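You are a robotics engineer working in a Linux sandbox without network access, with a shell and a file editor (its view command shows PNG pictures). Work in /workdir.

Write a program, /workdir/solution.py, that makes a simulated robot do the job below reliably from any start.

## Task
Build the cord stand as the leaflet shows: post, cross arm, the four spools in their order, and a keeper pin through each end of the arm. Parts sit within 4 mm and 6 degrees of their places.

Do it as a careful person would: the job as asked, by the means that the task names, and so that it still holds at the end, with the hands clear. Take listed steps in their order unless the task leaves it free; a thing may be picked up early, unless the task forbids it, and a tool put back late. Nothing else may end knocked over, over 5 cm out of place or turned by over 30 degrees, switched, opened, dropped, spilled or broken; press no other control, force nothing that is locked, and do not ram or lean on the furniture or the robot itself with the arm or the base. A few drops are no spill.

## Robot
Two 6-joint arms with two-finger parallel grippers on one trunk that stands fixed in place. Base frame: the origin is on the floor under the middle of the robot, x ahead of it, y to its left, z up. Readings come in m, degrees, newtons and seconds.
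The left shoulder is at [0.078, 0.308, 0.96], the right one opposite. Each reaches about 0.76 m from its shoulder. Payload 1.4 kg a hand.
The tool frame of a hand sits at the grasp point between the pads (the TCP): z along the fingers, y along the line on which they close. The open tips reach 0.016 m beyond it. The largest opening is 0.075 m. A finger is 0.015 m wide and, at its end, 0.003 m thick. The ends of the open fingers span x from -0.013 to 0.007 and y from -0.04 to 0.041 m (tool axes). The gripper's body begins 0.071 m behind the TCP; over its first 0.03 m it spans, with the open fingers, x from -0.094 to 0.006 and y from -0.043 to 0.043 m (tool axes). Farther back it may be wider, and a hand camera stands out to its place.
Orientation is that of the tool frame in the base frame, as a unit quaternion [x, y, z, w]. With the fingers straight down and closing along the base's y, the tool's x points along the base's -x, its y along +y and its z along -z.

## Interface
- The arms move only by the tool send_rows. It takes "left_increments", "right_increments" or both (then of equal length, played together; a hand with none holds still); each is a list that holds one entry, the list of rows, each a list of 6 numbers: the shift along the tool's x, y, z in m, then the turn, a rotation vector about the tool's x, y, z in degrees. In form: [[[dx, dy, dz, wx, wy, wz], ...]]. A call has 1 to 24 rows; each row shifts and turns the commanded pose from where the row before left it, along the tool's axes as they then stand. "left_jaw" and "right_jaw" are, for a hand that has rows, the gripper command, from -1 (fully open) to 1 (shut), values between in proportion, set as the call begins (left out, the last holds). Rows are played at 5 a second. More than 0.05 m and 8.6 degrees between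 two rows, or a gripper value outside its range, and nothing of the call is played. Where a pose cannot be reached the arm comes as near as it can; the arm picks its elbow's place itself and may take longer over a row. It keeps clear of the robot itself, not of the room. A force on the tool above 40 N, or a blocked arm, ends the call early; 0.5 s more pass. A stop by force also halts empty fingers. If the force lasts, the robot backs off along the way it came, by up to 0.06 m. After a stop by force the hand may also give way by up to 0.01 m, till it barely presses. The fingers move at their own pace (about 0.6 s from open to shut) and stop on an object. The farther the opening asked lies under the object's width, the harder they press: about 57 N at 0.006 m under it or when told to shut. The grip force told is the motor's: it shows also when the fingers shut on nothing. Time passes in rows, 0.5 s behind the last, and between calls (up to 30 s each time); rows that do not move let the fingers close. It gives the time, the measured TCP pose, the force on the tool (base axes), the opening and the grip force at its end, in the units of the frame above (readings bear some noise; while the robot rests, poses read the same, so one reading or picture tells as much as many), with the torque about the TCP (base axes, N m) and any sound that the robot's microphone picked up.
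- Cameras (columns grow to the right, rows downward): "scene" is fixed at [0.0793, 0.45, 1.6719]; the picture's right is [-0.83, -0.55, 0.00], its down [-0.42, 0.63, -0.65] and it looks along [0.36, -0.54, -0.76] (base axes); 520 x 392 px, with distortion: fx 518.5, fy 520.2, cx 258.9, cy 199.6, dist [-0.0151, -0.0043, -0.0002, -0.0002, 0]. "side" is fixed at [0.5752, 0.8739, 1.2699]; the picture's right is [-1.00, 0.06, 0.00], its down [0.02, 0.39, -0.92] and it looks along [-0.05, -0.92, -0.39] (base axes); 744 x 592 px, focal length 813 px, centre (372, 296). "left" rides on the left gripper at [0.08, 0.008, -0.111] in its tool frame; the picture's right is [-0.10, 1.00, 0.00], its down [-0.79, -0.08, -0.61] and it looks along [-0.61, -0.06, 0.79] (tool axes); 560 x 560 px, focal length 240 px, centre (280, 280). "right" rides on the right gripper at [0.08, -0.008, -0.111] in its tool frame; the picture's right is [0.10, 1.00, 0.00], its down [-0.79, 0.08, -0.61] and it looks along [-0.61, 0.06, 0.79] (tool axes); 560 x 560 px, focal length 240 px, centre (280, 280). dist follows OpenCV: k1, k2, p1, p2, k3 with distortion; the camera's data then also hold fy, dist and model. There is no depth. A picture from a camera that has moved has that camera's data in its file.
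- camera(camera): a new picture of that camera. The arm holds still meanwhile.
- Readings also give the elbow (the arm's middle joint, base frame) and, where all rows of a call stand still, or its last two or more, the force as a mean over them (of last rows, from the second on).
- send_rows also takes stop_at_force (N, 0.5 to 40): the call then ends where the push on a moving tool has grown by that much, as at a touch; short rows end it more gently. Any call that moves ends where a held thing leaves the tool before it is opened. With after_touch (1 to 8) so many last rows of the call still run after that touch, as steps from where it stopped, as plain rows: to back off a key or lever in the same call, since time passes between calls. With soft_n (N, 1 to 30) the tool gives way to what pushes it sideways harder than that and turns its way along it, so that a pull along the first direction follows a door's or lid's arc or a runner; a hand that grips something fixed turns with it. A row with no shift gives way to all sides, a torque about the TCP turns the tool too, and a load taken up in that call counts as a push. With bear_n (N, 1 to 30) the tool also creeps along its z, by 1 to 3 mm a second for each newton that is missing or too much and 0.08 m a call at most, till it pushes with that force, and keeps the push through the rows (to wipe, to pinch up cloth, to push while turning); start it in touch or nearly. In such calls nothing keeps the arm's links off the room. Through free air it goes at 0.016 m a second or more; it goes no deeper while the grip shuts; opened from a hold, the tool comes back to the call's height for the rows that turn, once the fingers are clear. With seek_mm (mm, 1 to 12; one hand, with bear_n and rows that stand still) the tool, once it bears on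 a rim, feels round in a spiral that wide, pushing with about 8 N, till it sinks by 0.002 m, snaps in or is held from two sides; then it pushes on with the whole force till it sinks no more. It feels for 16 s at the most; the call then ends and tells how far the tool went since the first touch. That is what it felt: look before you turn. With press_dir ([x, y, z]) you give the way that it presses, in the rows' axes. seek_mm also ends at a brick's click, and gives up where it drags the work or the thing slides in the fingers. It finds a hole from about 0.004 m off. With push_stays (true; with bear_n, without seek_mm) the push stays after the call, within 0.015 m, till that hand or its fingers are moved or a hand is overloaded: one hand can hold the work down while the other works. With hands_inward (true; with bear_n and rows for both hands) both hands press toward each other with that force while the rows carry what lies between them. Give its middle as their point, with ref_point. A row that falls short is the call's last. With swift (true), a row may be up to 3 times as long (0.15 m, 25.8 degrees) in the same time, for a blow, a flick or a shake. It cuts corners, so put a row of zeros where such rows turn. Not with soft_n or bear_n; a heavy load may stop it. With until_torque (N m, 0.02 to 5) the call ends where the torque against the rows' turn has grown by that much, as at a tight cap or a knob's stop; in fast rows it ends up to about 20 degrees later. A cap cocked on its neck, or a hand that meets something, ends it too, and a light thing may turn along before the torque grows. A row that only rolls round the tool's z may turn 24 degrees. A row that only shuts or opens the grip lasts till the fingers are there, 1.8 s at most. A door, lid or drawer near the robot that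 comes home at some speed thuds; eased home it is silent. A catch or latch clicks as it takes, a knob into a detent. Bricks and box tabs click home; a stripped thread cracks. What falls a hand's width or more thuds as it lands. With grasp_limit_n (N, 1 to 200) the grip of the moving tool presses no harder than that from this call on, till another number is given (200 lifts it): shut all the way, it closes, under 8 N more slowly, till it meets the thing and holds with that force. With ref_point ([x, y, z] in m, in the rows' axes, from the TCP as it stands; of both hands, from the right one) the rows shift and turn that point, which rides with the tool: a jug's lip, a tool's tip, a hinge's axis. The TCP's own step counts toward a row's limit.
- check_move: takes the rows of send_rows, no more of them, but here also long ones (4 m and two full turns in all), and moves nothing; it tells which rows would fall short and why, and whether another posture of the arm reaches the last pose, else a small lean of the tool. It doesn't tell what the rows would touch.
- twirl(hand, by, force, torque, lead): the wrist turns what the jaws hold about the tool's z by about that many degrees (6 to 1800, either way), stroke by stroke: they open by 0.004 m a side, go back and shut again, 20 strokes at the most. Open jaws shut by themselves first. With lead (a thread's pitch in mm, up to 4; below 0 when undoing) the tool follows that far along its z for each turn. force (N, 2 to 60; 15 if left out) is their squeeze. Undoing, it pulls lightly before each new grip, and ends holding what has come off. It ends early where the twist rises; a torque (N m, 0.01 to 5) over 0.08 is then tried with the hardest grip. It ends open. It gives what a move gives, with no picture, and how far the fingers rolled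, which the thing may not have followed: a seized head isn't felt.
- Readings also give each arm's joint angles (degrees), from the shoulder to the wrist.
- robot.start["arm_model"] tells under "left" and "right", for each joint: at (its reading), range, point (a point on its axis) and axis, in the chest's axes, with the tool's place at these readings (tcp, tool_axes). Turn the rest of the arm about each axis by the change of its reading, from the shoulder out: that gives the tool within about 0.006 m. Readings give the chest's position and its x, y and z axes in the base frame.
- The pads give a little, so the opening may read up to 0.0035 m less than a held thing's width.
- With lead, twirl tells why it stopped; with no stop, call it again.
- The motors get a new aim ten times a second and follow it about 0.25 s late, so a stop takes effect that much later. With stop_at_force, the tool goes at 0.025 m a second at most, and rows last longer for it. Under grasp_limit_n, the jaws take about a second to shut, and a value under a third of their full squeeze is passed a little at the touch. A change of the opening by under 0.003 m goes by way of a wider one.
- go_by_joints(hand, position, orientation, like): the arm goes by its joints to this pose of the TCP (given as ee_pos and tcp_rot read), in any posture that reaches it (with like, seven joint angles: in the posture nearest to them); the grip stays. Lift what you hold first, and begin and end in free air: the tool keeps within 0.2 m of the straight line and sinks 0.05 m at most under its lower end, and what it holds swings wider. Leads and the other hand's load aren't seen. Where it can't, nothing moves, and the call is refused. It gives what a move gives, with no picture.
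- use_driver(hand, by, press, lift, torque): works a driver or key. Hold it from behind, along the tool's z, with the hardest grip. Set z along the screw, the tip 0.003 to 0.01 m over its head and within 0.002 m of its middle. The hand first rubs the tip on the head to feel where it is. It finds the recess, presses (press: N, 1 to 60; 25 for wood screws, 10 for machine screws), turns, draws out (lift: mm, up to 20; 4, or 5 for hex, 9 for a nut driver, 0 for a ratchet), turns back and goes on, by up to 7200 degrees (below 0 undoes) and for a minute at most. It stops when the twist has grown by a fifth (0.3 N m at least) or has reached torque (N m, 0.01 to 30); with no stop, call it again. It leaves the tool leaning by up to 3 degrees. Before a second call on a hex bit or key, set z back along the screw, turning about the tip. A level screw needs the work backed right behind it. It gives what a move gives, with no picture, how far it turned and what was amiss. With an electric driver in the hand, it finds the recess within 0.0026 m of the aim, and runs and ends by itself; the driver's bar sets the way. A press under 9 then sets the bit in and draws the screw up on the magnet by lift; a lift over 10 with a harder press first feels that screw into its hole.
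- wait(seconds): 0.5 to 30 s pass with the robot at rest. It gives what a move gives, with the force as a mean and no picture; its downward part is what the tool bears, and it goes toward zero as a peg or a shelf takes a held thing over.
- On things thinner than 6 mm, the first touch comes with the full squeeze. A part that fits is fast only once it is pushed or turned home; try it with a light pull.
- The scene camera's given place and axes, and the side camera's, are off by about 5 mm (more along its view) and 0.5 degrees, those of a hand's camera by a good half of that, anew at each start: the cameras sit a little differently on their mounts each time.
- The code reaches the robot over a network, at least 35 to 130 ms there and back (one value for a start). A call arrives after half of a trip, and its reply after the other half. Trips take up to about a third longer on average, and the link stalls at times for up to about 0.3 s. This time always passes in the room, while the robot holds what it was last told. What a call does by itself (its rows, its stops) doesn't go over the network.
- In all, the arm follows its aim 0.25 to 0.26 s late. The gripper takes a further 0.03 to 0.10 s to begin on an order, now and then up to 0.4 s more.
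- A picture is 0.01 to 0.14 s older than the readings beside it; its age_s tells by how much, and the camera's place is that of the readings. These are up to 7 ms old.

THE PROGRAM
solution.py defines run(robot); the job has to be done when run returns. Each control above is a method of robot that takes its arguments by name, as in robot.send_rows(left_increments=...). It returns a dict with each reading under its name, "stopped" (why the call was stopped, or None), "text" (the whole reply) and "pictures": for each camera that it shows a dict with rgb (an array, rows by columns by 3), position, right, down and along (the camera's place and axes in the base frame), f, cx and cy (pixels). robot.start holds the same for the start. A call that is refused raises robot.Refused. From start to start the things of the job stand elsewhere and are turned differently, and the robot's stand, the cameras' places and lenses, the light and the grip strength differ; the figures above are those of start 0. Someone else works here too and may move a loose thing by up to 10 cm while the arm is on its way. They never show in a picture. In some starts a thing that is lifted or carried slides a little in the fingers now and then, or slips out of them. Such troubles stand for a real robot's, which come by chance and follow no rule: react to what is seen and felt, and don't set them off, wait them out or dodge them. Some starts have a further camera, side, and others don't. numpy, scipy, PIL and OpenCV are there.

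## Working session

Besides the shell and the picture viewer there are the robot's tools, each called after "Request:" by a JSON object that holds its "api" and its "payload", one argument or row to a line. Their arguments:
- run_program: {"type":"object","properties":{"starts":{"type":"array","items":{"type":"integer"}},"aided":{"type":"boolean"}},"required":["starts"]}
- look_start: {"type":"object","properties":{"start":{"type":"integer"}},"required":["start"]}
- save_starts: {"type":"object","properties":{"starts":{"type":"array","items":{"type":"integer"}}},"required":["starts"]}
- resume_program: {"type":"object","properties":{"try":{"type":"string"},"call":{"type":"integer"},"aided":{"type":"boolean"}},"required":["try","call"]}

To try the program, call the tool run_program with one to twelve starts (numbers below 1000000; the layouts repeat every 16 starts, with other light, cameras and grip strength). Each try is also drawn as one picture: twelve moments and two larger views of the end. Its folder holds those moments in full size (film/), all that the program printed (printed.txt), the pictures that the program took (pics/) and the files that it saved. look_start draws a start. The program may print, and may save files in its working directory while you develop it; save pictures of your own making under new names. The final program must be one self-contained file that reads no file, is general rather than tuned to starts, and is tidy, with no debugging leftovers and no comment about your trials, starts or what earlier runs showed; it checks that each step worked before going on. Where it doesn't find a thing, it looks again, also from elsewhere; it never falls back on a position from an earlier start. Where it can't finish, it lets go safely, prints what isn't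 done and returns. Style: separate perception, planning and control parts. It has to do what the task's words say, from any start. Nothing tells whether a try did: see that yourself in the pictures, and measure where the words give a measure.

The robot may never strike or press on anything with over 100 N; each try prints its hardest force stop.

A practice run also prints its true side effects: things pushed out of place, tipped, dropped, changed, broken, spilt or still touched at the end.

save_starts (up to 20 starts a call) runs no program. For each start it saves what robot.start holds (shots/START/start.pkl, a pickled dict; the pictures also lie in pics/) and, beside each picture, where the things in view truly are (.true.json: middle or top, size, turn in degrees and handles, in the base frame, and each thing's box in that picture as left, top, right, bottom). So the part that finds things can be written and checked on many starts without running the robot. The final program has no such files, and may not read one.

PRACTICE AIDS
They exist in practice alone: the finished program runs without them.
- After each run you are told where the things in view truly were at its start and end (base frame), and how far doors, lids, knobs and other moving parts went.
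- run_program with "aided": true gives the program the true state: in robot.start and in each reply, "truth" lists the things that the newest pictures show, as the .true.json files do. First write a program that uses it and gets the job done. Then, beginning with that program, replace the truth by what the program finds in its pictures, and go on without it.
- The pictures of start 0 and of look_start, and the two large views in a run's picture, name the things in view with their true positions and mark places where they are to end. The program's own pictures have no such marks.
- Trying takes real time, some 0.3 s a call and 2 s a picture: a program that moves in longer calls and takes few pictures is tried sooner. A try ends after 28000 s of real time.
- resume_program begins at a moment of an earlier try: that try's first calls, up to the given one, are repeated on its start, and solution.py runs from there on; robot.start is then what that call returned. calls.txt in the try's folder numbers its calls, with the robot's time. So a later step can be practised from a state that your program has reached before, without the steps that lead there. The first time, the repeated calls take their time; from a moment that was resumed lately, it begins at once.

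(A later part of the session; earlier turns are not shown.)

```bash
cd /workdir && cat src/i_job.py
```

```text
# ----------------------------------------------------------------------------
# Both arms: moving about, looking, taking and putting down
# ----------------------------------------------------------------------------

# Points of the board's left half to look at (m), each with a line of sight.
FIRST_SIGHTS = (((0.0, 0.27), (0.35, 0.1, -1)), ((0.03, 0.08), (0.5, -0.45, -1)), ((0.08, 0.2), (0.8, -0.1, -1)))
MORE_SIGHTS = (((-0.15, 0.12), (0, -0.3, -1)), ((-0.12, 0.4), (0, 0.3, -1)), ((0.18, 0.05), (0.8, -0.6, -1)),
               ((0.18, 0.35), (0.8, 0.3, -1)), ((-0.04, 0.05), (0.4, -1, -0.6)), ((0.0, 0.5), (0.3, 0.5, -1)))
EMPTY = 1.2 * MM


class Crew:
    """The two arms with their cameras."""

    def __init__(self, robot):
        self.world = World()
        self.bodies = {side: Body(robot.start, side) for side in SIDES}
        self.arms = {body: Arm(robot, body, self.bodies) for body in self.bodies.values()}
        self.eyes = Eyes(robot, self.world, self.bodies)
        self.planner = Planner(self.world, self.bodies)
        self.last_view = None

    def go(self, body, q):
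        """Bring an arm to a posture by a free path."""
        path = self.planner.path(body, q)
        if path is None:
            raise Trouble(f"no free path for the {body.side} arm")
        self.arms[body].follow(path)

    def open(self, body, opening):
        if abs(opening - body.opening) > 2 * MM:
            self.arms[body].jaws(opening)

    def park(self, body):
        T = self.planner.parking(body)
        if norm(body.tool.T[:3, 3] - T[:3, 3]) > 0.04:
            self.go(body, body.model.ik(T))

    def make_way(self, body):
        """Park the other arm; if this one bars its path, this one goes first."""
        try:
            self.park(self.planner.other(body))
        except Trouble:
            self.park(body)
            self.park(self.planner.other(body))

    def rise(self, body):
        """Lift a hand above whatever may lie on the table unseen."""
        height = self.world.board.T[2, 3] + 0.12 - body.tool.T[2, 3]
        if height > 0.02:
            with contextlib.suppress(Trouble):
                self.go(body, self.planner.space(body).raised(body.q, height))

    def look(self, body):
        """A placed picture from a hand; what it shows of the loose parts is taken in."""
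        view = self.eyes.look(body.side) or self.eyes.look(body.side)
        if view is None:
            raise Trouble(f"the {body.side} camera's picture could not be placed")
        self.eyes.review(view)
        self.last_view = view
        return view

    def look_at(self, body, point, wish, distance=0.38):
        """A placed picture of a point, about along a wished line of sight; None if the hand can't get one."""
        with contextlib.suppress(Trouble):
            self.make_way(body)
            q, _ = self.planner.viewpoint(body, np.array([point + 0.03 * EZ]), distance,
                                          lambda sights: 4 * norm(sights - unit(wish)) ** 2)
            if q is not None:
                self.go(body, q)
                return self.look(body)
        return None

    def tour(self, sights):
        """Pictures of the whole table, each half by its own hand."""
        for side, sign in SIDES.items():
            for (x, y), wish in sights:
                point = apply(self.world.board.T, (x, y * sign, -0.03))
                yield self.look_at(self.bodies[side], point, np.array(wish) * (1, sign, 1))

    def survey(self):
        """Find the board and the parts; the pictures also teach each arm where it truly is."""
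        world = self.world
        views = self.eyes.find_board(False) or self.eyes.find_board(True)
        if not views:
            raise Trouble("the board was not found")
        Finder(world, views).find(world.post)
        views += self.tour(FIRST_SIGHTS)
        world.post.state = "lost"
        finder = Finder(world, [view for view in views if view is not None])
        world.leaflet = finder.leaflet()
        for part in world.parts:
            finder.find(part)

    def _more_views(self, part):
        """Ever more pictures in which a lost part may show, the cheapest first."""
        yield [self.last_view]
        for body in self.arms:
            self.rise(body)
        yield [self.eyes.look(name) for name in self.eyes.fixed]
        if part.cov is not None:
            point = part.centre()
            point[2] = min(point[2], self.world.board.T[2, 3] + 0.07)
            for body in sorted(self.arms, key=lambda body: norm(body.chain.base - point)):
                outward = unit((point - body.chain.base) * (1, 1, 0))
                for swing in (0, 50, -50):
                    sight = spin(2, swing * DEG) @ outward * (0.5 + abs(swing) / 100) - EZ
                    yield [self.look_at(body, point, sight, 0.3)]
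        for view in self.tour(FIRST_SIGHTS + MORE_SIGHTS):
            yield [view]

    def search(self, part):
        """Look for a lost part from one place after another. True if it was found."""
        views = []
        for more in self._more_views(part):
            more = [view for view in more if view is not None]
            views = views[-3:] + more
            if more and (part.seat and self.eyes.find_in_seat(more, part) or Finder(self.world, views).find(part)):
                return True
        return False

    def notice_drops(self):
        """A hand whose fingers now shut on nothing has lost its part."""
        for body, arm in self.arms.items():
            if body.held is not None:
                with contextlib.suppress(Trouble):
                    arm.jaws(0)
                if body.opening < EMPTY:
                    body.held.hang_on(None)
                    body.held.state, body.held, self.last_view = "lost", None, None

    def grip(self, part, leg):
        """Bring the open fingers round a loose part, correcting by sight, and shut them."""
        body, arm, kind = leg.body, self.arms[leg.body], part.kind
        tool, away = leg.take.tool, leg.take.away
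        grip = inv(leg.source) @ tool
        nearby = [other for other in self.world.with_state("loose") if norm(other.centre() - part.centre()) < 0.2]
        self.make_way(body)
        self.open(body, min(body.opening, leg.take.opening))
        self.go(body, body.model.ik(moved(tool, away)))
        self.open(body, leg.take.opening)
        for share in (0.4, 0.0):
            self.look(body)
            if any(other.state == "lost" for other in nearby):
                raise Changed("a part has been moved")
            tool = nearest_twin(kind, part.T, leg.source) @ grip
            change = gap(leg.take.tool, tool)
            if norm(change[:3]) > 6 * MM or norm(change[3:]) > 8 * DEG:
                raise Changed(f"the {part.name} lies otherwise than planned")
            arm.reach(moved(tool, share * away), 1.5 * MM if share else 1 * MM, 10 * MM * EZ)
        off = gap(body.tool.T, tool) * (1, 0, 1, 0, 1, 0)
        arm.jaws(0)
        self.last_view = None
        if abs(body.opening - leg.width) > 5.5 * MM or body.opening < EMPTY:
            arm.jaws(leg.take.opening)
            arm.straight(moved(tool, away), touching=True)
            self.look(body)
            raise Trouble(f"the fingers missed the {part.name}")
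        part.T, part.state, body.held = nudge(np.eye(4), off) @ inv(grip), "held", part
        part.parent, part.cov = body.tool, grip_doubt(kind, part.T, 1.3, 2.5)

    def take(self, part, leg):
        """Grip a loose part and lift it."""
        body = leg.body
        with self.planner.trying(body, leg.take):
            self.grip(part, leg)
        self.arms[body].straight(body.model.fk(self.planner.space(body).raised(body.q, LIFT)), touching=True)

    def roll_nearer(self, part, stroke):
        """Roll a far spool toward the robot; it then has to be found anew."""
        body, centre = stroke.body, part.centre()
        self.make_way(body)
        self.open(body, 0)
        self.go(body, body.model.ik(stroke.poses[0]))
        with contextlib.suppress(Trouble):
            self.look(body)
        if part.state == "lost" or norm(part.centre() - centre) > 10 * MM:
            raise Changed(f"the {part.name} lies otherwise than planned")
        poses = moved(stroke.poses, part.centre() - centre)
        self.arms[body].reach(poses[0], 2 * MM, tries=2)
        part.state, self.last_view = "lost", None
        self.arms[body].follow(body.model.ik(poses[1:]), 3 * MM, touching=True)

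    def release(self, body, visit):
        """Open the fingers and back off; the part counts as loose where it was let go."""
        part, arm = body.held, self.arms[body]
        arm.jaws(min(visit.opening, WIDEST))
        part.hang_on(None)
        part.state, body.held, self.last_view = "loose", None, None
        part.cov = loose_doubt(part.kind, part.T, 1.5, 3)
        with contextlib.suppress(Trouble):
            arm.straight(moved(body.tool.T, visit.away), touching=True)

    def put_down(self, part, leg):
        """Leave the held part at a resting place."""
        body, arm = leg.body, self.arms[leg.body]
        self.make_way(body)
        self.go(body, body.model.ik(moved(leg.give.tool, 0.035 * EZ)))
        self.eyes.measure([self.look(body)], part)
        tool = nearest_twin(part.kind, leg.target, leg.give.tool @ part.T) @ inv(part.T)
        change = gap(leg.give.tool, tool)
        if norm(change[:3]) > 6 * MM or norm(change[3:]) > 8 * DEG:
            raise Changed(f"the {part.name} has slid in the fingers")
        arm.reach(moved(tool, 4 * MM * EZ), 1.5 * MM)
        arm.straight(moved(tool, -1 * MM * EZ), touching=True)
        self.release(body, leg.give)
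        part.seat = None
        self.look(body)

    def abandon(self, body):
        """Set the held part down just as it hangs in the hand: on a free spot, or else right below."""
        part, arm, world = body.held, self.arms[body], self.world
        points = np.vstack([apply(part.T, part.shape.probes), finger_probes(body.opening), HAND_PROBES])
        spots = [apply(T, part.shape.centre) for T in self.planner.resting_places(part, self.planner.obstacles())]
        for spot in sorted(spots, key=lambda spot: norm(spot - part.centre()))[:15] + [part.centre()]:
            tool = moved(body.tool.T, spot - part.centre())
            tool = moved(tool, (world.ground(apply(tool, points)) - apply(tool, points)[:, 2]).max() * EZ)
            with contextlib.suppress(Trouble):
                self.go(body, body.model.ik(moved(tool, 0.035 * EZ)))
                arm.straight(tool, touching=True)
                break
        self.release(body, Visit(body.tool.T, STAND_OFF * EZ, body.opening + 15 * MM, 0))
        part.state, part.seat = "lost", None


# ----------------------------------------------------------------------------
# Fitting one part
# ----------------------------------------------------------------------------

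class Fitting:
    """Brings a held part into its seat while the other hand's camera watches from the side."""

    def __init__(self, crew, part, leg, seat):
        self.crew, self.part, self.leg, self.seat = crew, part, leg, seat
        self.body, self.arm, self.watcher = leg.body, crew.arms[leg.body], None
        self.twin = inv(seat.goal()) @ leg.target
        self.axis = seat.goal()[:3, 2]

    def tool_at(self, out, square=False):
        """The tool's pose with the part so far out of its seat."""
        return moved(self.seat.goal(out, square), self.seat.lift * EZ) @ self.twin @ inv(self.part.T)

    def tip(self):
        """The part's leading point, in the tool frame."""
        return apply(self.part.T @ inv(self.twin), self.seat.tip)

    def miss(self):
        """How far the leading point is from its place: to the side, and out."""
        miss = (apply(self.body.tool.T, self.tip()) - apply(self.tool_at(0), self.tip())) @ self.seat.goal()[:3, :3]
        return norm(miss[:2]), miss[2]

    def views(self):
        """New pictures, and whether they agree with where the thing that carries the seat is taken to be."""
        views = []
        for body in filter(None, (self.body, self.watcher)):
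            with contextlib.suppress(Trouble):
                views.append(self.crew.look(body))
        if not views or self.seat.base not in self.crew.world.parts:
            return views, bool(views)
        share = self.crew.eyes.measure(views, self.seat.base)
        return views, share is None or share >= FITS

    def inspect(self):
        """Measure the seat and the held part. True if the pictures agree with both."""
        views, seen = self.views()
        share = self.crew.eyes.measure(views, self.part) if views else 0
        note("   miss", (apply(self.body.tool.T, self.tip()) - apply(self.tool_at(0), self.tip())) @ self.seat.goal()[:3, :3] / MM, gap(self.tool_at(0), self.body.tool.T)[3:] / DEG, seen, share, "base", gap(self.seat.base.seat.T, self.seat.base.T) / POSE_UNITS if isinstance(self.seat.base, Part) else "")
        return seen and (share is None or share >= FITS)

    def post_watcher(self):
        crew, seat, other = self.crew, self.seat, self.crew.planner.other(self.body)
        home = self.tool_at(seat.let_go)
        tools = [self.tool_at(seat.depth), self.tool_at(seat.depth / 2), home, moved(home, self.leg.give.away)]
        postures = [q for q in self.body.model.ik(np.array(tools)) if not np.isnan(q).any()]
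        points = np.array([apply(seat.goal(seat.depth + out), seat.tip) for out in (0.003, 0.015)])
        q = crew.planner.watchpoint(other, self.body, postures, points, self.axis)
        if q is not None:
            with contextlib.suppress(Trouble):
                crew.go(other, q)
                self.watcher = other
        note("watcher", q is not None, self.watcher is not None)

    def check_room(self):
        """The part may have slid in the fingers; the hand must still fit where it has to go."""
        change = gap(self.leg.give.tool, self.tool_at(self.seat.let_go))
        if norm(change[:3]) > 9 * MM or norm(change[3:]) > 10 * DEG:
            raise Changed(f"the {self.part.name} has slid in the fingers")

    def align(self):
        """Hold the leading point just before the mouth of the seat."""
        seat = self.seat
        for _ in range(3):
            self.check_room()
            self.arm.reach(self.tool_at(seat.depth + 3.5 * MM), seat.slack, self.tip(), self.axis, 6)
            if self.inspect() and self.miss()[0] < 1.3 * seat.slack + 0.3 * MM:
                return

    def enter(self):
        """Try to go in, and go on if the part has only begun to. True if the pictures show that it is in."""
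        seat = self.seat
        self.part.seat = seat
        for stroke in (10 * MM, 14 * MM):
            self.arm.straight(self.tool_at(max(seat.depth - stroke, seat.let_go)), 4 * MM, touching=True)
            self.crew.world.foot.cov += spread(0.3, 0.3, 0, 0, 0, 0.2)
            note("entered", np.array(self.miss()) / MM, self.body.force)
            seen = self.inspect()
            aside, out = self.miss()
            if not (seen and 3 * MM < seat.depth - out <= 6 * MM and aside < 3 * MM):
                break
        return seen and seat.depth - out > 6 * MM and aside < 5 * MM

    def draw_back(self, clear):
        """Move straight out of the seat until the leading point is so far clear of its mouth."""
        way = self.seat.depth + clear - self.miss()[1]
        if way > 1 * MM:
            self.arm.straight(moved(self.body.tool.T, self.axis * way), touching=True)

    def slide_home(self):
        """Go in by short moves, so that a jam builds up little force, and push the part home."""
        seat, arm, body = self.seat, self.arm, self.body
        for _ in range(9):
            stop = max(self.miss()[1] - 22 * MM, seat.let_go)
            arm.straight(self.tool_at(stop, square=True), 5 * MM, touching=True)
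            note("slid", np.array(self.miss()) / MM, body.force)
            if self.miss()[1] > stop + 6 * MM:
                self.inspect()
            elif stop == seat.let_go:
                break
        for share in (1, 1.5, 2) if seat.force else ():
            with contextlib.suppress(Blocked):
                arm.straight(moved(body.tool.T, -self.axis * np.clip(self.miss()[1] + 1 * MM, 1 * MM, 10 * MM)),
                             push=(-self.axis * share * seat.force, self.tip()))
            note("pushed", np.array(self.miss()) / MM, body.force)
            arm.straight(body.tool.T, touching=True)
            self.inspect()
            if self.miss()[1] < 1.2 * MM:
                break

    def finish(self):
        """The part is in its seat: bring it home, let go, and see where it is."""
        self.part.seat = self.seat
        with contextlib.suppress(Trouble):
            self.slide_home()
        self.crew.release(self.body, self.leg.give)
        self.part.state = "lost"
        views, _ = self.views()
        if views:
            self.crew.eyes.find_in_seat(views, self.part)

    def run(self):
        crew, body, seat = self.crew, self.body, self.seat
        crew.make_way(body)
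        crew.go(body, body.model.ik(self.tool_at(seat.depth + HOVER + 0.01)))
        self.post_watcher()
        self.inspect()
        try:
            for _ in range(6):
                self.align()
                if self.enter():
                    break
                self.draw_back(5 * MM)
                self.inspect()
            else:
                raise Trouble(f"the {self.part.name} did not enter")
        except Trouble:
            with contextlib.suppress(Trouble):
                self.draw_back(HOVER + 0.01)
            raise
        self.finish()
        with contextlib.suppress(Trouble):
            crew.make_way(body)


# ----------------------------------------------------------------------------
# The job
# ----------------------------------------------------------------------------

class Job:
    """Fills the seats in the leaflet's order."""

    def __init__(self, robot):
        self.crew = Crew(robot)
        self.world, self.planner = self.crew.world, self.crew.planner
        self.missing, self.weighed = set(), set()

    def find_lost_parts(self, seat):
        """Search for all lost parts; one that stays missing is searched for again when its turn comes."""
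        for part in self.world.with_state("lost"):
            wanted = part in seat.parts or part in seat.base.chain()
            if (wanted or part not in self.missing) and not self.crew.search(part):
                self.missing.add(part)

    def carry_aside(self, part, leg):
        self.crew.take(part, leg)
        with self.planner.trying(leg.body, leg.give):
            self.crew.put_down(part, leg)

    def forestall(self, seat):
        """Move a part early that the growing stand would shut in. True if there was one."""
        stand = inv(self.world.foot.world())
        for part in self.world.with_state("loose"):
            x, y, _ = apply(stand, part.centre())
            case = seat, part, round(x / 0.01), round(y / 0.01)
            if part.kind.round and part not in seat.parts and x > -0.1 and abs(y) < 0.2 and case not in self.weighed:
                leg = self.planner.way_aside(part) if self.planner.best_moved_before(part, seat) else None
                if leg is not None:
                    note("forestall", part.name, leg.body.side, leg.cost)
                    self.carry_aside(part, leg)
                    return True
                self.weighed.add(case)
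        return False

    def make_room(self, parts):
        """Move a neighbour away from parts that can't be reached. True if there was one."""
        for part, other in itertools.product(parts, self.world.with_state("loose")):
            near = other.shape.distance(apply(inv(other.T) @ part.T, part.shape.probes)).min() < 0.04
            leg = self.planner.way_aside(other) if near and other not in parts else None
            if leg is not None:
                self.carry_aside(other, leg)
                return True
        return False

    def fetch(self, seat):
        """Take the part that has the best way to a seat."""
        parts = [part for part in seat.parts if part.state == "loose"]
        if not parts:
            raise Trouble(f"the {seat.parts[0].name} was not found")
        options = [(part, leg) for part in parts if (leg := self.planner.way(part, seat)) is not None]
        part, leg = min(options, key=lambda option: option[1].cost, default=(parts[0], None))
        stroke = self.planner.stroke(part) if leg is None or leg.cost > 12 else None
        if stroke is not None:
            self.crew.roll_nearer(part, stroke)
        elif leg is not None:
            note("fetch", part.name, leg.body.side, leg.final, leg.cost, "width", leg.width / MM, leg.take.cost, leg.give.cost)
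            self.crew.take(part, leg)
        elif not self.make_room(parts):
            for part in parts:
                part.state, self.crew.last_view = "lost", None
            raise Trouble(f"the {seat.parts[0].name} can't be reached")

    def deliver(self, part, seat, regrip):
        """Bring the held part to its seat, or to where it can be taken anew."""
        if part in seat.parts:
            leg = self.planner.way(part, seat, (1, 2) if regrip else (0, 1, 2))
        else:
            leg = self.planner.way_aside(part)
        note("deliver", part.name, leg and (leg.body.side, leg.final, round(leg.cost, 1)))
        if leg is None:
            self.crew.abandon(next(body for body in self.crew.arms if body.held is part))
            return
        with self.planner.trying(leg.body, leg.give):
            if leg.final:
                Fitting(self.crew, part, leg, seat).run()
            else:
                self.crew.put_down(part, leg)

    def reseat(self, seat):
        """Grip a built-in part again and bring it home, square to the foot."""
        part = seat.tenant()
        leg = self.planner.way(part, seat, (0,))
        if leg is None:
            raise Trouble(f"the {seat.name} can't be pushed home")
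        part.hang_on(None)
        part.state = "loose"
        try:
            self.crew.grip(part, leg)
        except Trouble:
            part.state = "lost"
            raise
        Fitting(self.crew, part, leg, seat).finish()

    def fill(self, seat):
        """Do one thing after another until a part sits in the seat."""
        troubles = with_this_grip = 0
        for _ in range(40):
            try:
                for part in self.world.with_state("held"):
                    self.deliver(part, seat, regrip=with_this_grip >= 2)
                    break
                else:
                    with_this_grip = 0
                    self.find_lost_parts(seat)
                    if seat.filled():
                        note("RESULT", seat.name, gap(seat.T, seat.tenant().T) / POSE_UNITS)
                        return
                    if seat.tenant() is not None:
                        self.reseat(seat)
                    elif not self.forestall(seat):
                        self.fetch(seat)
            except Trouble as trouble:
                note("TROUBLE", trouble)
                troubles, with_this_grip = troubles + 1, with_this_grip + 1
                if troubles > 12:
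                    raise
                print(f"Trying again ({seat.name}): {trouble}.")
                self.crew.notice_drops()
        raise Trouble(f"the {seat.name} could not be brought to its place")

    def audit(self):
        """Look at the finished stand from both sides; a part that doesn't show in its seat is lost."""
        crew, world = self.crew, self.world
        views = [crew.look_at(crew.bodies[side], world.arm.centre(), (0.8, -0.5 * sign, -0.8), 0.27)
                 for side, sign in SIDES.items()]
        views = [view for view in views if view is not None]
        for part in world.parts[1:] if views else ():
            share = crew.eyes.measure(views, part)
            note("audit", part.name, share, gap(part.seat.T, part.T) / POSE_UNITS)
            if share is not None and share < 0.35 and part.kind.round:
                part.state = "lost"

    def askew(self):
        """Whether the cross arm stands turned within its play by more than is good for the pins' places."""
        return abs(gap(self.world.arm.seat.goal(square=True), self.world.arm.world())[5]) > 1.4 * DEG

    def run(self):
        self.crew.survey()
        for _ in range(4):
            for seat in self.planner.seats:
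                self.fill(seat)
            self.audit()
            note("askew", gap(self.world.arm.seat.goal(square=True), self.world.arm.world()) / POSE_UNITS)
            if self.askew():
                with contextlib.suppress(Trouble):
                    self.reseat(self.planner.seats[1])
            elif not self.undone():
                return

    def undone(self):
        return [seat.name for seat in self.planner.seats if not seat.filled()]

    def withdraw(self):
        """Set down whatever is still held, and take the hands away."""
        for body in sorted(self.crew.arms, key=lambda body: body.held is None):
            with contextlib.suppress(Trouble):
                if body.held is not None:
                    self.crew.abandon(body)
        for body in list(self.crew.arms) * 2:
            with contextlib.suppress(Trouble):
                self.crew.park(body)


def note(*words):
    pass


def run(robot):
    job = Job(robot)
    try:
        job.run()
    except (Trouble, np.linalg.LinAlgError) as trouble:
        print(f"Giving up: {trouble}.")
    job.withdraw()
    print("Not in place: " + ", ".join(job.undone()) + "." if job.undone() else "The cord stand is built.")
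```

```bash
cd /workdir && sed -n 1,400p src/g_plan.py
```

```text
# ============================================================================
# PLANNING
# ============================================================================

class Seat:
    """Where a part belongs on the thing that carries it. It goes in along the seat's -z.

    Measures in mm: tip is how far the part's leading point lies before its frame, depth how far
    that point goes in, let_go how far out the part is left to drop home, slack how exactly it has
    to meet the mouth, and lift how much too high it is best brought. force (N) pushes it home.
    play is the covariance of its pose once it is in.
    """

    def __init__(self, name, parts, base, T, tip, depth, slack, play, force=0, let_go=0, lift=0):
        self.name, self.parts, self.base, self.T, self.play, self.force = name, parts, base, T, play, force
        self.tip, self.depth, self.slack = -tip * MM * EZ, depth * MM, slack * MM
        self.let_go, self.lift = let_go * MM, lift * MM

    def goal(self, out=0.0, square=False):
        """The part's pose in the world while it is still so far out; square: with the base's play taken out."""
        base = self.base.world()
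        if square and isinstance(self.base, Part):
            base = pose(self.base.seat.goal(square=True)[:3, :3], base[:3, 3])
        return base @ self.T @ shift(z=out)

    def tenant(self):
        """The part that is built in here, if any."""
        return next((part for part in self.parts if part.state == "built" and part.seat is self), None)

    def filled(self):
        """Whether a part sits in here, and all the way."""
        return self.tenant() is not None and gap(self.T, self.tenant().T)[2] < 2.2 * MM


def spool_seat(world, spool, end, rank):
    """The end is +1 for the robot's left; the rank counts the spools between this one and the hub."""
    middle = HUB_HALF + SPOOL_HALF * (1 + 2 * rank)
    T = shift(end * middle * MM, 0, ROD_HEIGHT * MM) @ turn(1, 90 * end)
    return Seat(spool.name, [spool], world.arm, T, SPOOL_HALF, ROD_END + SPOOL_HALF - middle, 1.2,
                spread(1, 1, 1.5, 1.5, 1.5, 1), force=1, lift=0.8)


def pin_seat(world, side):
    T = shift(SIDES[side] * PIN_HOLE * MM, 0, (ROD_HEIGHT + ROD_RADIUS + HEAD_HALF) * MM)
    return Seat(side + " keeper pin", world.pins, world.arm, T, PIN_TIP, PIN_TIP - HEAD_HALF, 0.6,
                spread(0.7, 0.7, 1.5, 2, 2, 1), let_go=12)


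def leaflet_seats(world):
    """The seats in the order in which the leaflet fills them."""
    red, black, blue, green = world.spools
    return [Seat("post", [world.post], world.foot, shift(z=PLATE_TOP * MM), 0, FOOT_TOP - PLATE_TOP, 0.8,
                 spread(0.3, 0.3, 0.5, 0.7, 0.7, 0.8), force=6),
            Seat("cross arm", [world.arm], world.post, shift(z=POST_SHOULDER * MM) @ turn(2, 90), 0,
                 POST_TOP - POST_SHOULDER, 1.0, spread(1, 1, 0.7, 1, 1.3, 2), force=6),
            spool_seat(world, red, -1, 0), spool_seat(world, black, 1, 0),
            spool_seat(world, blue, -1, 1), spool_seat(world, green, 1, 1),
            pin_seat(world, "right"), pin_seat(world, "left")]


def levelled(kind, T):
    """A round part's pose, spun so that its y is level."""
    return T @ pose(spin(2, np.arctan2(T[2, 1], T[2, 0]))) if kind.round and abs(T[2, 2]) < 0.9 else T


def nearest_twin(kind, T, like):
    """The pose that looks the same as T and is turned least from like."""
    twins = T @ kind.twins
    T = twins[np.einsum("kij,ij->k", twins[:, :3, :3], like[:3, :3]).argmax()]
    return T @ pose(spin(2, gap(T, like)[5])) if kind.round else T


# ----------------------------------------------------------------------------
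# Grips
# ----------------------------------------------------------------------------

def finger_probes(opening):
    return np.vstack([FINGER_SHAPES[k].probes + k * opening / 2 * EY for k in (1, -1)])


HAND_PROBES = np.vstack([PALM.probes, CAMERA.probes])
HAND_CORNERS = np.vstack([PALM.corners, CAMERA.corners])


class Grips:
    """Poses of the tool in a part's frame, with their widths and costs. Some serve only to carry."""

    def __init__(self, kind):
        rows = [(frame @ turn(1, 180 + tilt) @ pose(p=-np.array(pad) * MM), width * MM, cost, fits)
                for frame, tilt, pad, width, cost, fits in getattr(self, "_" + kind.name)()]
        rows = [row for row in rows if self._clear(kind.shape, *row[:2])]
        self.T, self.width, self.cost, self.fits = (np.array(column) for column in zip(*rows))

    def with_one_more(self, T, width):
        more = copy.copy(self)
        more.T, more.width = np.vstack([self.T, T[None]]), np.append(self.width, width)
        more.cost, more.fits = np.append(self.cost, 0), np.append(self.fits, True)
        return more

    @staticmethod
    def _clear(shape, T, width):
        return (shape.distance(apply(T, finger_probes(width + 6 * MM))).min() > 0.5 * MM
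                and shape.distance(apply(T, HAND_PROBES)).min() > 10 * MM)

    @staticmethod
    def _post():
        for height, tilt in itertools.product((72, 90), range(-120, 121, 15)):
            yield shift(z=height * MM), tilt, (-2, 0, 0), 2 * POST_HALF, abs(tilt) / 150, True

    @staticmethod
    def _arm():
        for roll, tilt in itertools.product((0, 90, 180, 270), range(-45, 46, 15)):
            width = HUB_TOP if roll % 180 else 2 * HUB_HALF
            yield shift(z=20 * MM) @ turn(0, roll), tilt, (-2, 0, 2), width, abs(tilt) / 150, roll == 0
        for x, roll, tilt in itertools.product((-36, 36), range(0, 360, 15), (-30, -15, 0, 15, 30)):
            frame = shift(x * MM, 0, ROD_HEIGHT * MM) @ turn(0, roll)
            yield frame, tilt, (-1, 0, 5), 2 * ROD_RADIUS, 1.5, True

    @staticmethod
    def _spool():
        """By the cord, at the edge of reach with the fingertips; or, only to carry it, by both end faces."""
        for tilt in range(0, 180, 10):
            yield np.eye(4), tilt, (-3.5, 0, 2), 2 * CORD_RADIUS, abs(tilt - 90) / 120, True
        for tilt, (short, cost) in itertools.product(range(45, 136, 15), ((9, 2), (15.5, 6))):
            yield np.eye(4), tilt, (0, 0, short), 2 * CORD_RADIUS, cost + abs(tilt - 90) / 120, short < 10
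        for x, short, cost in ((-2, -4, 0.5), (-2, 14, 1.5), (0, 24, 3)):
            yield turn(0, 90), 0, (x, 0, short), 2 * SPOOL_HALF, cost, False

    @staticmethod
    def _pin():
        """By the head, or by the shaft. If the pin lies, the pads reach only a little past its axis."""
        tip, _, half_width, _ = FINGER[-1]
        for tilt in range(0, 360, 10):
            yield np.eye(4), tilt, (0, 0, 6), 2 * HEAD_RADIUS, 0.0, True
            along, across = np.cos(tilt * DEG), np.sin(tilt * DEG)
            for up, past, cost in ((0, 5, 0.2), (3, 5, 0.5), (-20, 4, 2.5)) if abs(across) > 0.6 else ():
                end = np.array([(half_width * abs(along) - past) * np.sign(across), 0,
                                up - 1.3 * half_width * abs(across) * along])
                width = 2 * (HEAD_RADIUS if up >= 0 else SHAFT_RADIUS)
                yield pose(p=end * MM), tilt, (0, 0, tip), width, cost + along ** 2, up >= 0


# ----------------------------------------------------------------------------
# Room to move
# ----------------------------------------------------------------------------

TRUNK = Node(np.eye(4), None, block_shape((-200, 163, 420, 780, 918)))
WIDEST = 0.075
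FLOOR_EASE = 4.5


def clearances(points, obstacles, floor_ease=1.0, limit=0.025):
    """For each list of points, the least distance to the obstacles."""
    flat = points.reshape(-1, 3)
    each = [thing.shape.distance(apply(inv(thing.world()), flat), limit, floor_ease) for thing in obstacles]
    return np.min(each, 0).reshape(points.shape[:-1]).min(-1)


def clearance(points, obstacles, floor_ease=1.0):
    return clearances(points, obstacles, floor_ease).min()


class Space:
    """The room that some obstacles leave to one arm; ease is added to the clearances."""

    def __init__(self, body, obstacles, ease=0.0):
        self.body, self.model, self.obstacles, self.ease = body, body.model, obstacles, ease

    def joints(self, poses):
        """The joint angles for tool poses, or None if one of them is out of reach."""
        q = self.model.ik(poses)
        return q if self.model.margin(q).min() > 2.5 * DEG else None

    def arm_room(self, q):
        """For each posture, the least clearance of the links, the palm and the camera, whose shapes are rough."""
        _, fore, wrist, tool = self.model.frames(q)
        points = np.concatenate([apply(fore, LINKS[1].probes), apply(wrist, LINKS[2].probes),
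                                 apply(tool, HAND_PROBES)], -2)
        return clearances(points, self.obstacles) - 8 * MM + 2 * self.ease

    def finger_room(self, poses, opening):
        """Least clearance of the fingers, which may come nearer to a floor than to other things."""
        return clearance(apply(poses, finger_probes(opening)), self.obstacles, FLOOR_EASE) + self.ease

    def room(self, q):
        """For each posture, the least clearance of the whole arm and of what it holds."""
        points, held = finger_probes(self.body.opening), self.body.held
        if held is not None:
            points = np.vstack([points, apply(held.T, held.shape.probes)])
        return np.minimum(self.arm_room(q), clearances(apply(self.model.fk(q), points), self.obstacles))

    def raised(self, q, height):
        """A posture so much higher, drawn back toward the shoulder if need be."""
        T = self.model.fk(q)
        inward = unit((self.body.chain.base - T[:3, 3]) * (1, 1, 0))
        for back in (0, 0.3, 0.7, 1.2):
            higher = self.joints(moved(T, height * (EZ + back * inward)))
            if higher is not None:
                return higher
        return q


class PathSearch:
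    """Free paths from an arm's present posture to a goal. Near both ends, less room will do."""

    LEVERS = np.array([0.35, 0.45, 0.35, 0.25, 0.18, 0.1])

    def __init__(self, space, goal):
        self.space, self.model, self.ends = space, space.model, np.array([space.body.q, goal])
        self.places, self.rooms = self.model.fk(self.ends)[:, :3, 3], space.room(self.ends)
        self.margin, self.widening = min(self.model.margin(self.ends[0]) - 0.1 * DEG, 0), 0.12

    def _between(self, a, b):
        """Postures on the way from a to b, about 15 mm apart for the hand."""
        x = gap(*self.model.fk(np.array([a, b])))
        count = int(max((norm(x[:3]) + 0.12 * norm(x[3:])) / 0.015, np.abs(b - a).max() / (4 * DEG))) + 2
        return np.linspace(a, b, count)

    def _advance(self, a, b):
        """The posture b if the way there from a is free, else one well before the obstacle."""
        path = self._between(a, b)
        for k in range(1, len(path), 6):
            some = path[k:k + 6]
            away = norm(self.model.fk(some)[:, None, :3, 3] - self.places)
            need = np.minimum((self.rooms - 2 * MM + self.widening * away).min(1), 12 * MM)
            barred = (self.model.margin(some) < self.margin) | (self.space.room(some) < need)
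            if barred.any():
                return path[max(k + barred.argmax() - 2, 0)]
        return b

    def _free(self, a, b):
        return self._advance(a, b) is b

    def _through(self, stops):
        return np.vstack([self._between(a, b)[1:] for a, b in zip(stops, stops[1:])])

    def overhead(self):
        """Postures that lead up, across and down, no higher than need be; None if that doesn't work."""
        rises = [[(height, top) for height in (0, 0.04, 0.09, 0.15, 0.22)
                  if self._free(end, top := self.space.raised(end, height))] for end in self.ends]
        for (_, first), (_, last) in sorted(itertools.product(*rises), key=lambda pair: pair[0][0] + pair[1][0]):
            if self._free(first, last):
                return self._through([self.ends[0], first, last, self.ends[1]])
        return None

    def _grow(self, tree, aim):
        """Extend a tree, a list of branches, toward a posture; returns the branch that gets nearest."""
        branch = min(tree, key=lambda branch: norm((branch[-1] - aim) * self.LEVERS))
        reached = self._advance(branch[-1], aim)
        if norm(reached - branch[-1]) > 0:
            tree.append(branch := branch + [reached])
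        return branch

    def roundabout(self):
        """Postures found by growing random trees from both ends until they meet; None if they don't."""
        random, trees, self.widening = np.random.default_rng(2), [[[end]] for end in self.ends], 0.06
        for k in range(600):
            own, other = trees[k % 2], trees[1 - k % 2]
            step = random.normal(0, random.choice((0.015, 0.04, 0.08)), 6) / self.LEVERS
            branch = self._grow(own, own[random.integers(len(own))][-1] + step)
            meeting = self._grow(other, branch[-1])
            if meeting[-1] is branch[-1]:
                rest = (branch + meeting[-2::-1])[::-1 if k % 2 else 1]
                stops = [rest.pop(0)]
                while rest:
                    skip = next((n for n in range(len(rest) - 1, 0, -1) if self._free(stops[-1], rest[n])), 0)
                    stops, rest = stops + [rest[skip]], rest[skip + 1:]
                return self._through(stops)
        return None


def strain(margin):
    """The cost of working near a joint's limit."""
    return np.where(margin > 3 * DEG, np.maximum(1 - margin / (20 * DEG), 0) ** 2 * 2, np.inf)


def crowding(room, least, plenty, price=3):
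    """The cost of a small clearance."""
    return np.inf if room < least else price * max((plenty - room) / (plenty - least), 0) ** 2


class Visit:
    """How the open hand gets to and from a tool pose: the way it backs off, and its opening."""

    def __init__(self, tool, away, opening, cost):
        self.tool, self.away, self.opening, self.cost = tool, away, opening, cost


class Leg:
    """One carry of a part by one hand, to a resting place or to its seat."""

    def __init__(self, body, width, take, give, source, target, final, cost):
        self.body, self.width, self.take, self.give = body, width, take, give
        self.source, self.target, self.final, self.cost = source, target, final, cost


STAND_OFF, LIFT, HOVER, GRAZE = 0.055, 0.045, 0.012, 0.3 * MM


def visit_part(space, tool, width, part):
    """The best way for the open hand to and from a part (a node) that it grips at this pose."""
    best = Visit(tool, ORIGIN, width, np.inf)
    for up in (0, 0.5, 2):
        away = unit(up * EZ - tool[:3, 2]) * STAND_OFF
        poses = moved(tool, np.linspace(0, 1, 8)[:, None] * away)
        q = space.joints(poses)
        if q is None or best.cost < 0.1 * up:
            continue
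        room = Space(space.body, space.obstacles + [part], space.ease).arm_room(q[::2]).min()
        cost = crowding(room, 0, 12 * MM) + 0.1 * up
        for spare, price in ((20 * MM, 0), (13 * MM, 0.3), (8 * MM, 1.0), (5 * MM, 2.0)):
            if cost + price < best.cost:
                total = cost + price + crowding(space.finger_room(poses, width + spare), GRAZE, 6 * MM, 6)
                if total < best.cost:
                    best = Visit(tool, away, width + spare, total)
    return best


def visit_rest(space, tool, width, part):
    """Taking a part from where it lies, or putting it there."""
    poses = moved(tool, np.linspace(0, LIFT, 5)[:, None] * EZ)
    q = space.joints(poses)
    if q is None or space.finger_room(poses, width) < GRAZE or space.arm_room(q[::2]).min() < 0:
        return Visit(tool, ORIGIN, width, np.inf)
    return visit_part(space, tool, width, part)


def visit_seat(space, tool, width, part, seat):
    """Putting a part into its seat."""
    poses = moved(tool, np.linspace(seat.let_go, seat.depth + HOVER, 12)[:, None] * seat.goal()[:3, 2])
    q = space.joints(poses)
    cost = np.inf if q is None else crowding(space.finger_room(poses, width), 1 * MM, 4 * MM)
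    if cost < np.inf:
        cost += crowding(space.arm_room(q).min(), 2 * MM, 15 * MM) + strain(space.model.margin(q).min())
    if cost == np.inf:
        return Visit(tool, ORIGIN, width, np.inf)
    visit = visit_part(space, poses[0], width, part)
    visit.cost += cost
    return visit


class Stroke:
    """Shut fingertips come down on the cord of a lying spool and ride over it, so that it rolls."""

    ARC = np.linspace(45, -5, 6)[:, None] * DEG
    PRESS, RISE = 10 * MM, 0.03

    def __init__(self, body, centre, axis, outward):
        way = unit(np.cross(axis, EZ))
        way *= -np.sign(way @ outward)
        rolls = FLANGE_RADIUS * MM * (self.ARC[0] - self.ARC) * way
        tips = (centre - 12 * MM * (axis @ outward) * axis + rolls
                + (CORD_RADIUS * MM - self.PRESS) * (np.cos(self.ARC) * EZ - np.sin(self.ARC) * way))
        self.tips = np.vstack([tips[0] + self.RISE * EZ, tips, tips[-1] + self.RISE * EZ])
        self.body, self.roll, self.heading, self.poses = body, rolls[-1], np.arctan2(outward[1], outward[0]), None

    def choose_posture(self, space):
        """Turn the hand so that it reaches and has room; returns the cost of that."""
        length, _, half_width, thickness = np.array(FINGER[-1]) * MM
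        least = np.inf
        for swing, pitch, roll in itertools.product(range(-48, 49, 12), range(15, 51, 5), range(-90, 91, 30)):
            R = spin(2, self.heading + swing * DEG) @ spin(1, (90 + pitch) * DEG) @ spin(2, roll * DEG)
            poses = pose(R, self.tips - length * R[:, 2] + np.abs(R[2, :2]) @ (half_width, thickness) * EZ)
            q = space.joints(poses)
            cost = np.inf if q is None else strain(space.model.margin(q).min()) + (50 - pitch) / 60
            if cost < least and space.finger_room(poses, 0) > 3 * MM:
                cost += crowding(space.arm_room(q).min(), 2 * MM, 15 * MM)
                least, self.poses = (cost, poses) if cost < least else (least, self.poses)
        return least


class WaySearch:
    """The cheapest way of a part to its seat, over places, hands and grips.

    Place 0 is where the part lies, place 1 its seat, and the rest are places to put it down
    between two legs. Costs are guessed for all choices and worked out only along the best way.
    now are the obstacles at present, later those when the part's turn has come.
    """

    STOP_COST = 3.0

    def __init__(self, planner, part, seat, now, later):
        self.planner, self.part, self.seat = planner, part, seat
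        self.obstacles = (now, later, now + [thing for thing in later if thing not in now])
        self.bodies, self.grips = list(planner.bodies.values()), planner.grips[part.kind.name]
        self.places, self.visits, self.ease = [levelled(part.kind, part.world()), seat.goal()], {}, 0.0
        for hand, body in enumerate(self.bodies):
            if body.held is part:
                self.visits[0, hand, len(self.grips.T), 0] = Visit(body.tool.T, ORIGIN, body.opening, 0.0)
                self.grips, self.ease = self.grips.with_one_more(inv(part.T), body.opening + 1 * MM), 1.5 * MM
        into_seat = self._guess(seat.goal(seat.let_go), later)
        into_seat[:, ~self.grips.fits] = np.inf
        if self.visits and not part.kind.round:
            into_seat += 0.3 * norm(gap(self.places[0], self.places[1] @ part.kind.twins)[:, 3:])
        self.costs = np.stack([self._guess(self.places[0], now) + (np.inf if self.visits else 0), into_seat])
        for key in self.visits:
            self.costs[key] = 0
```

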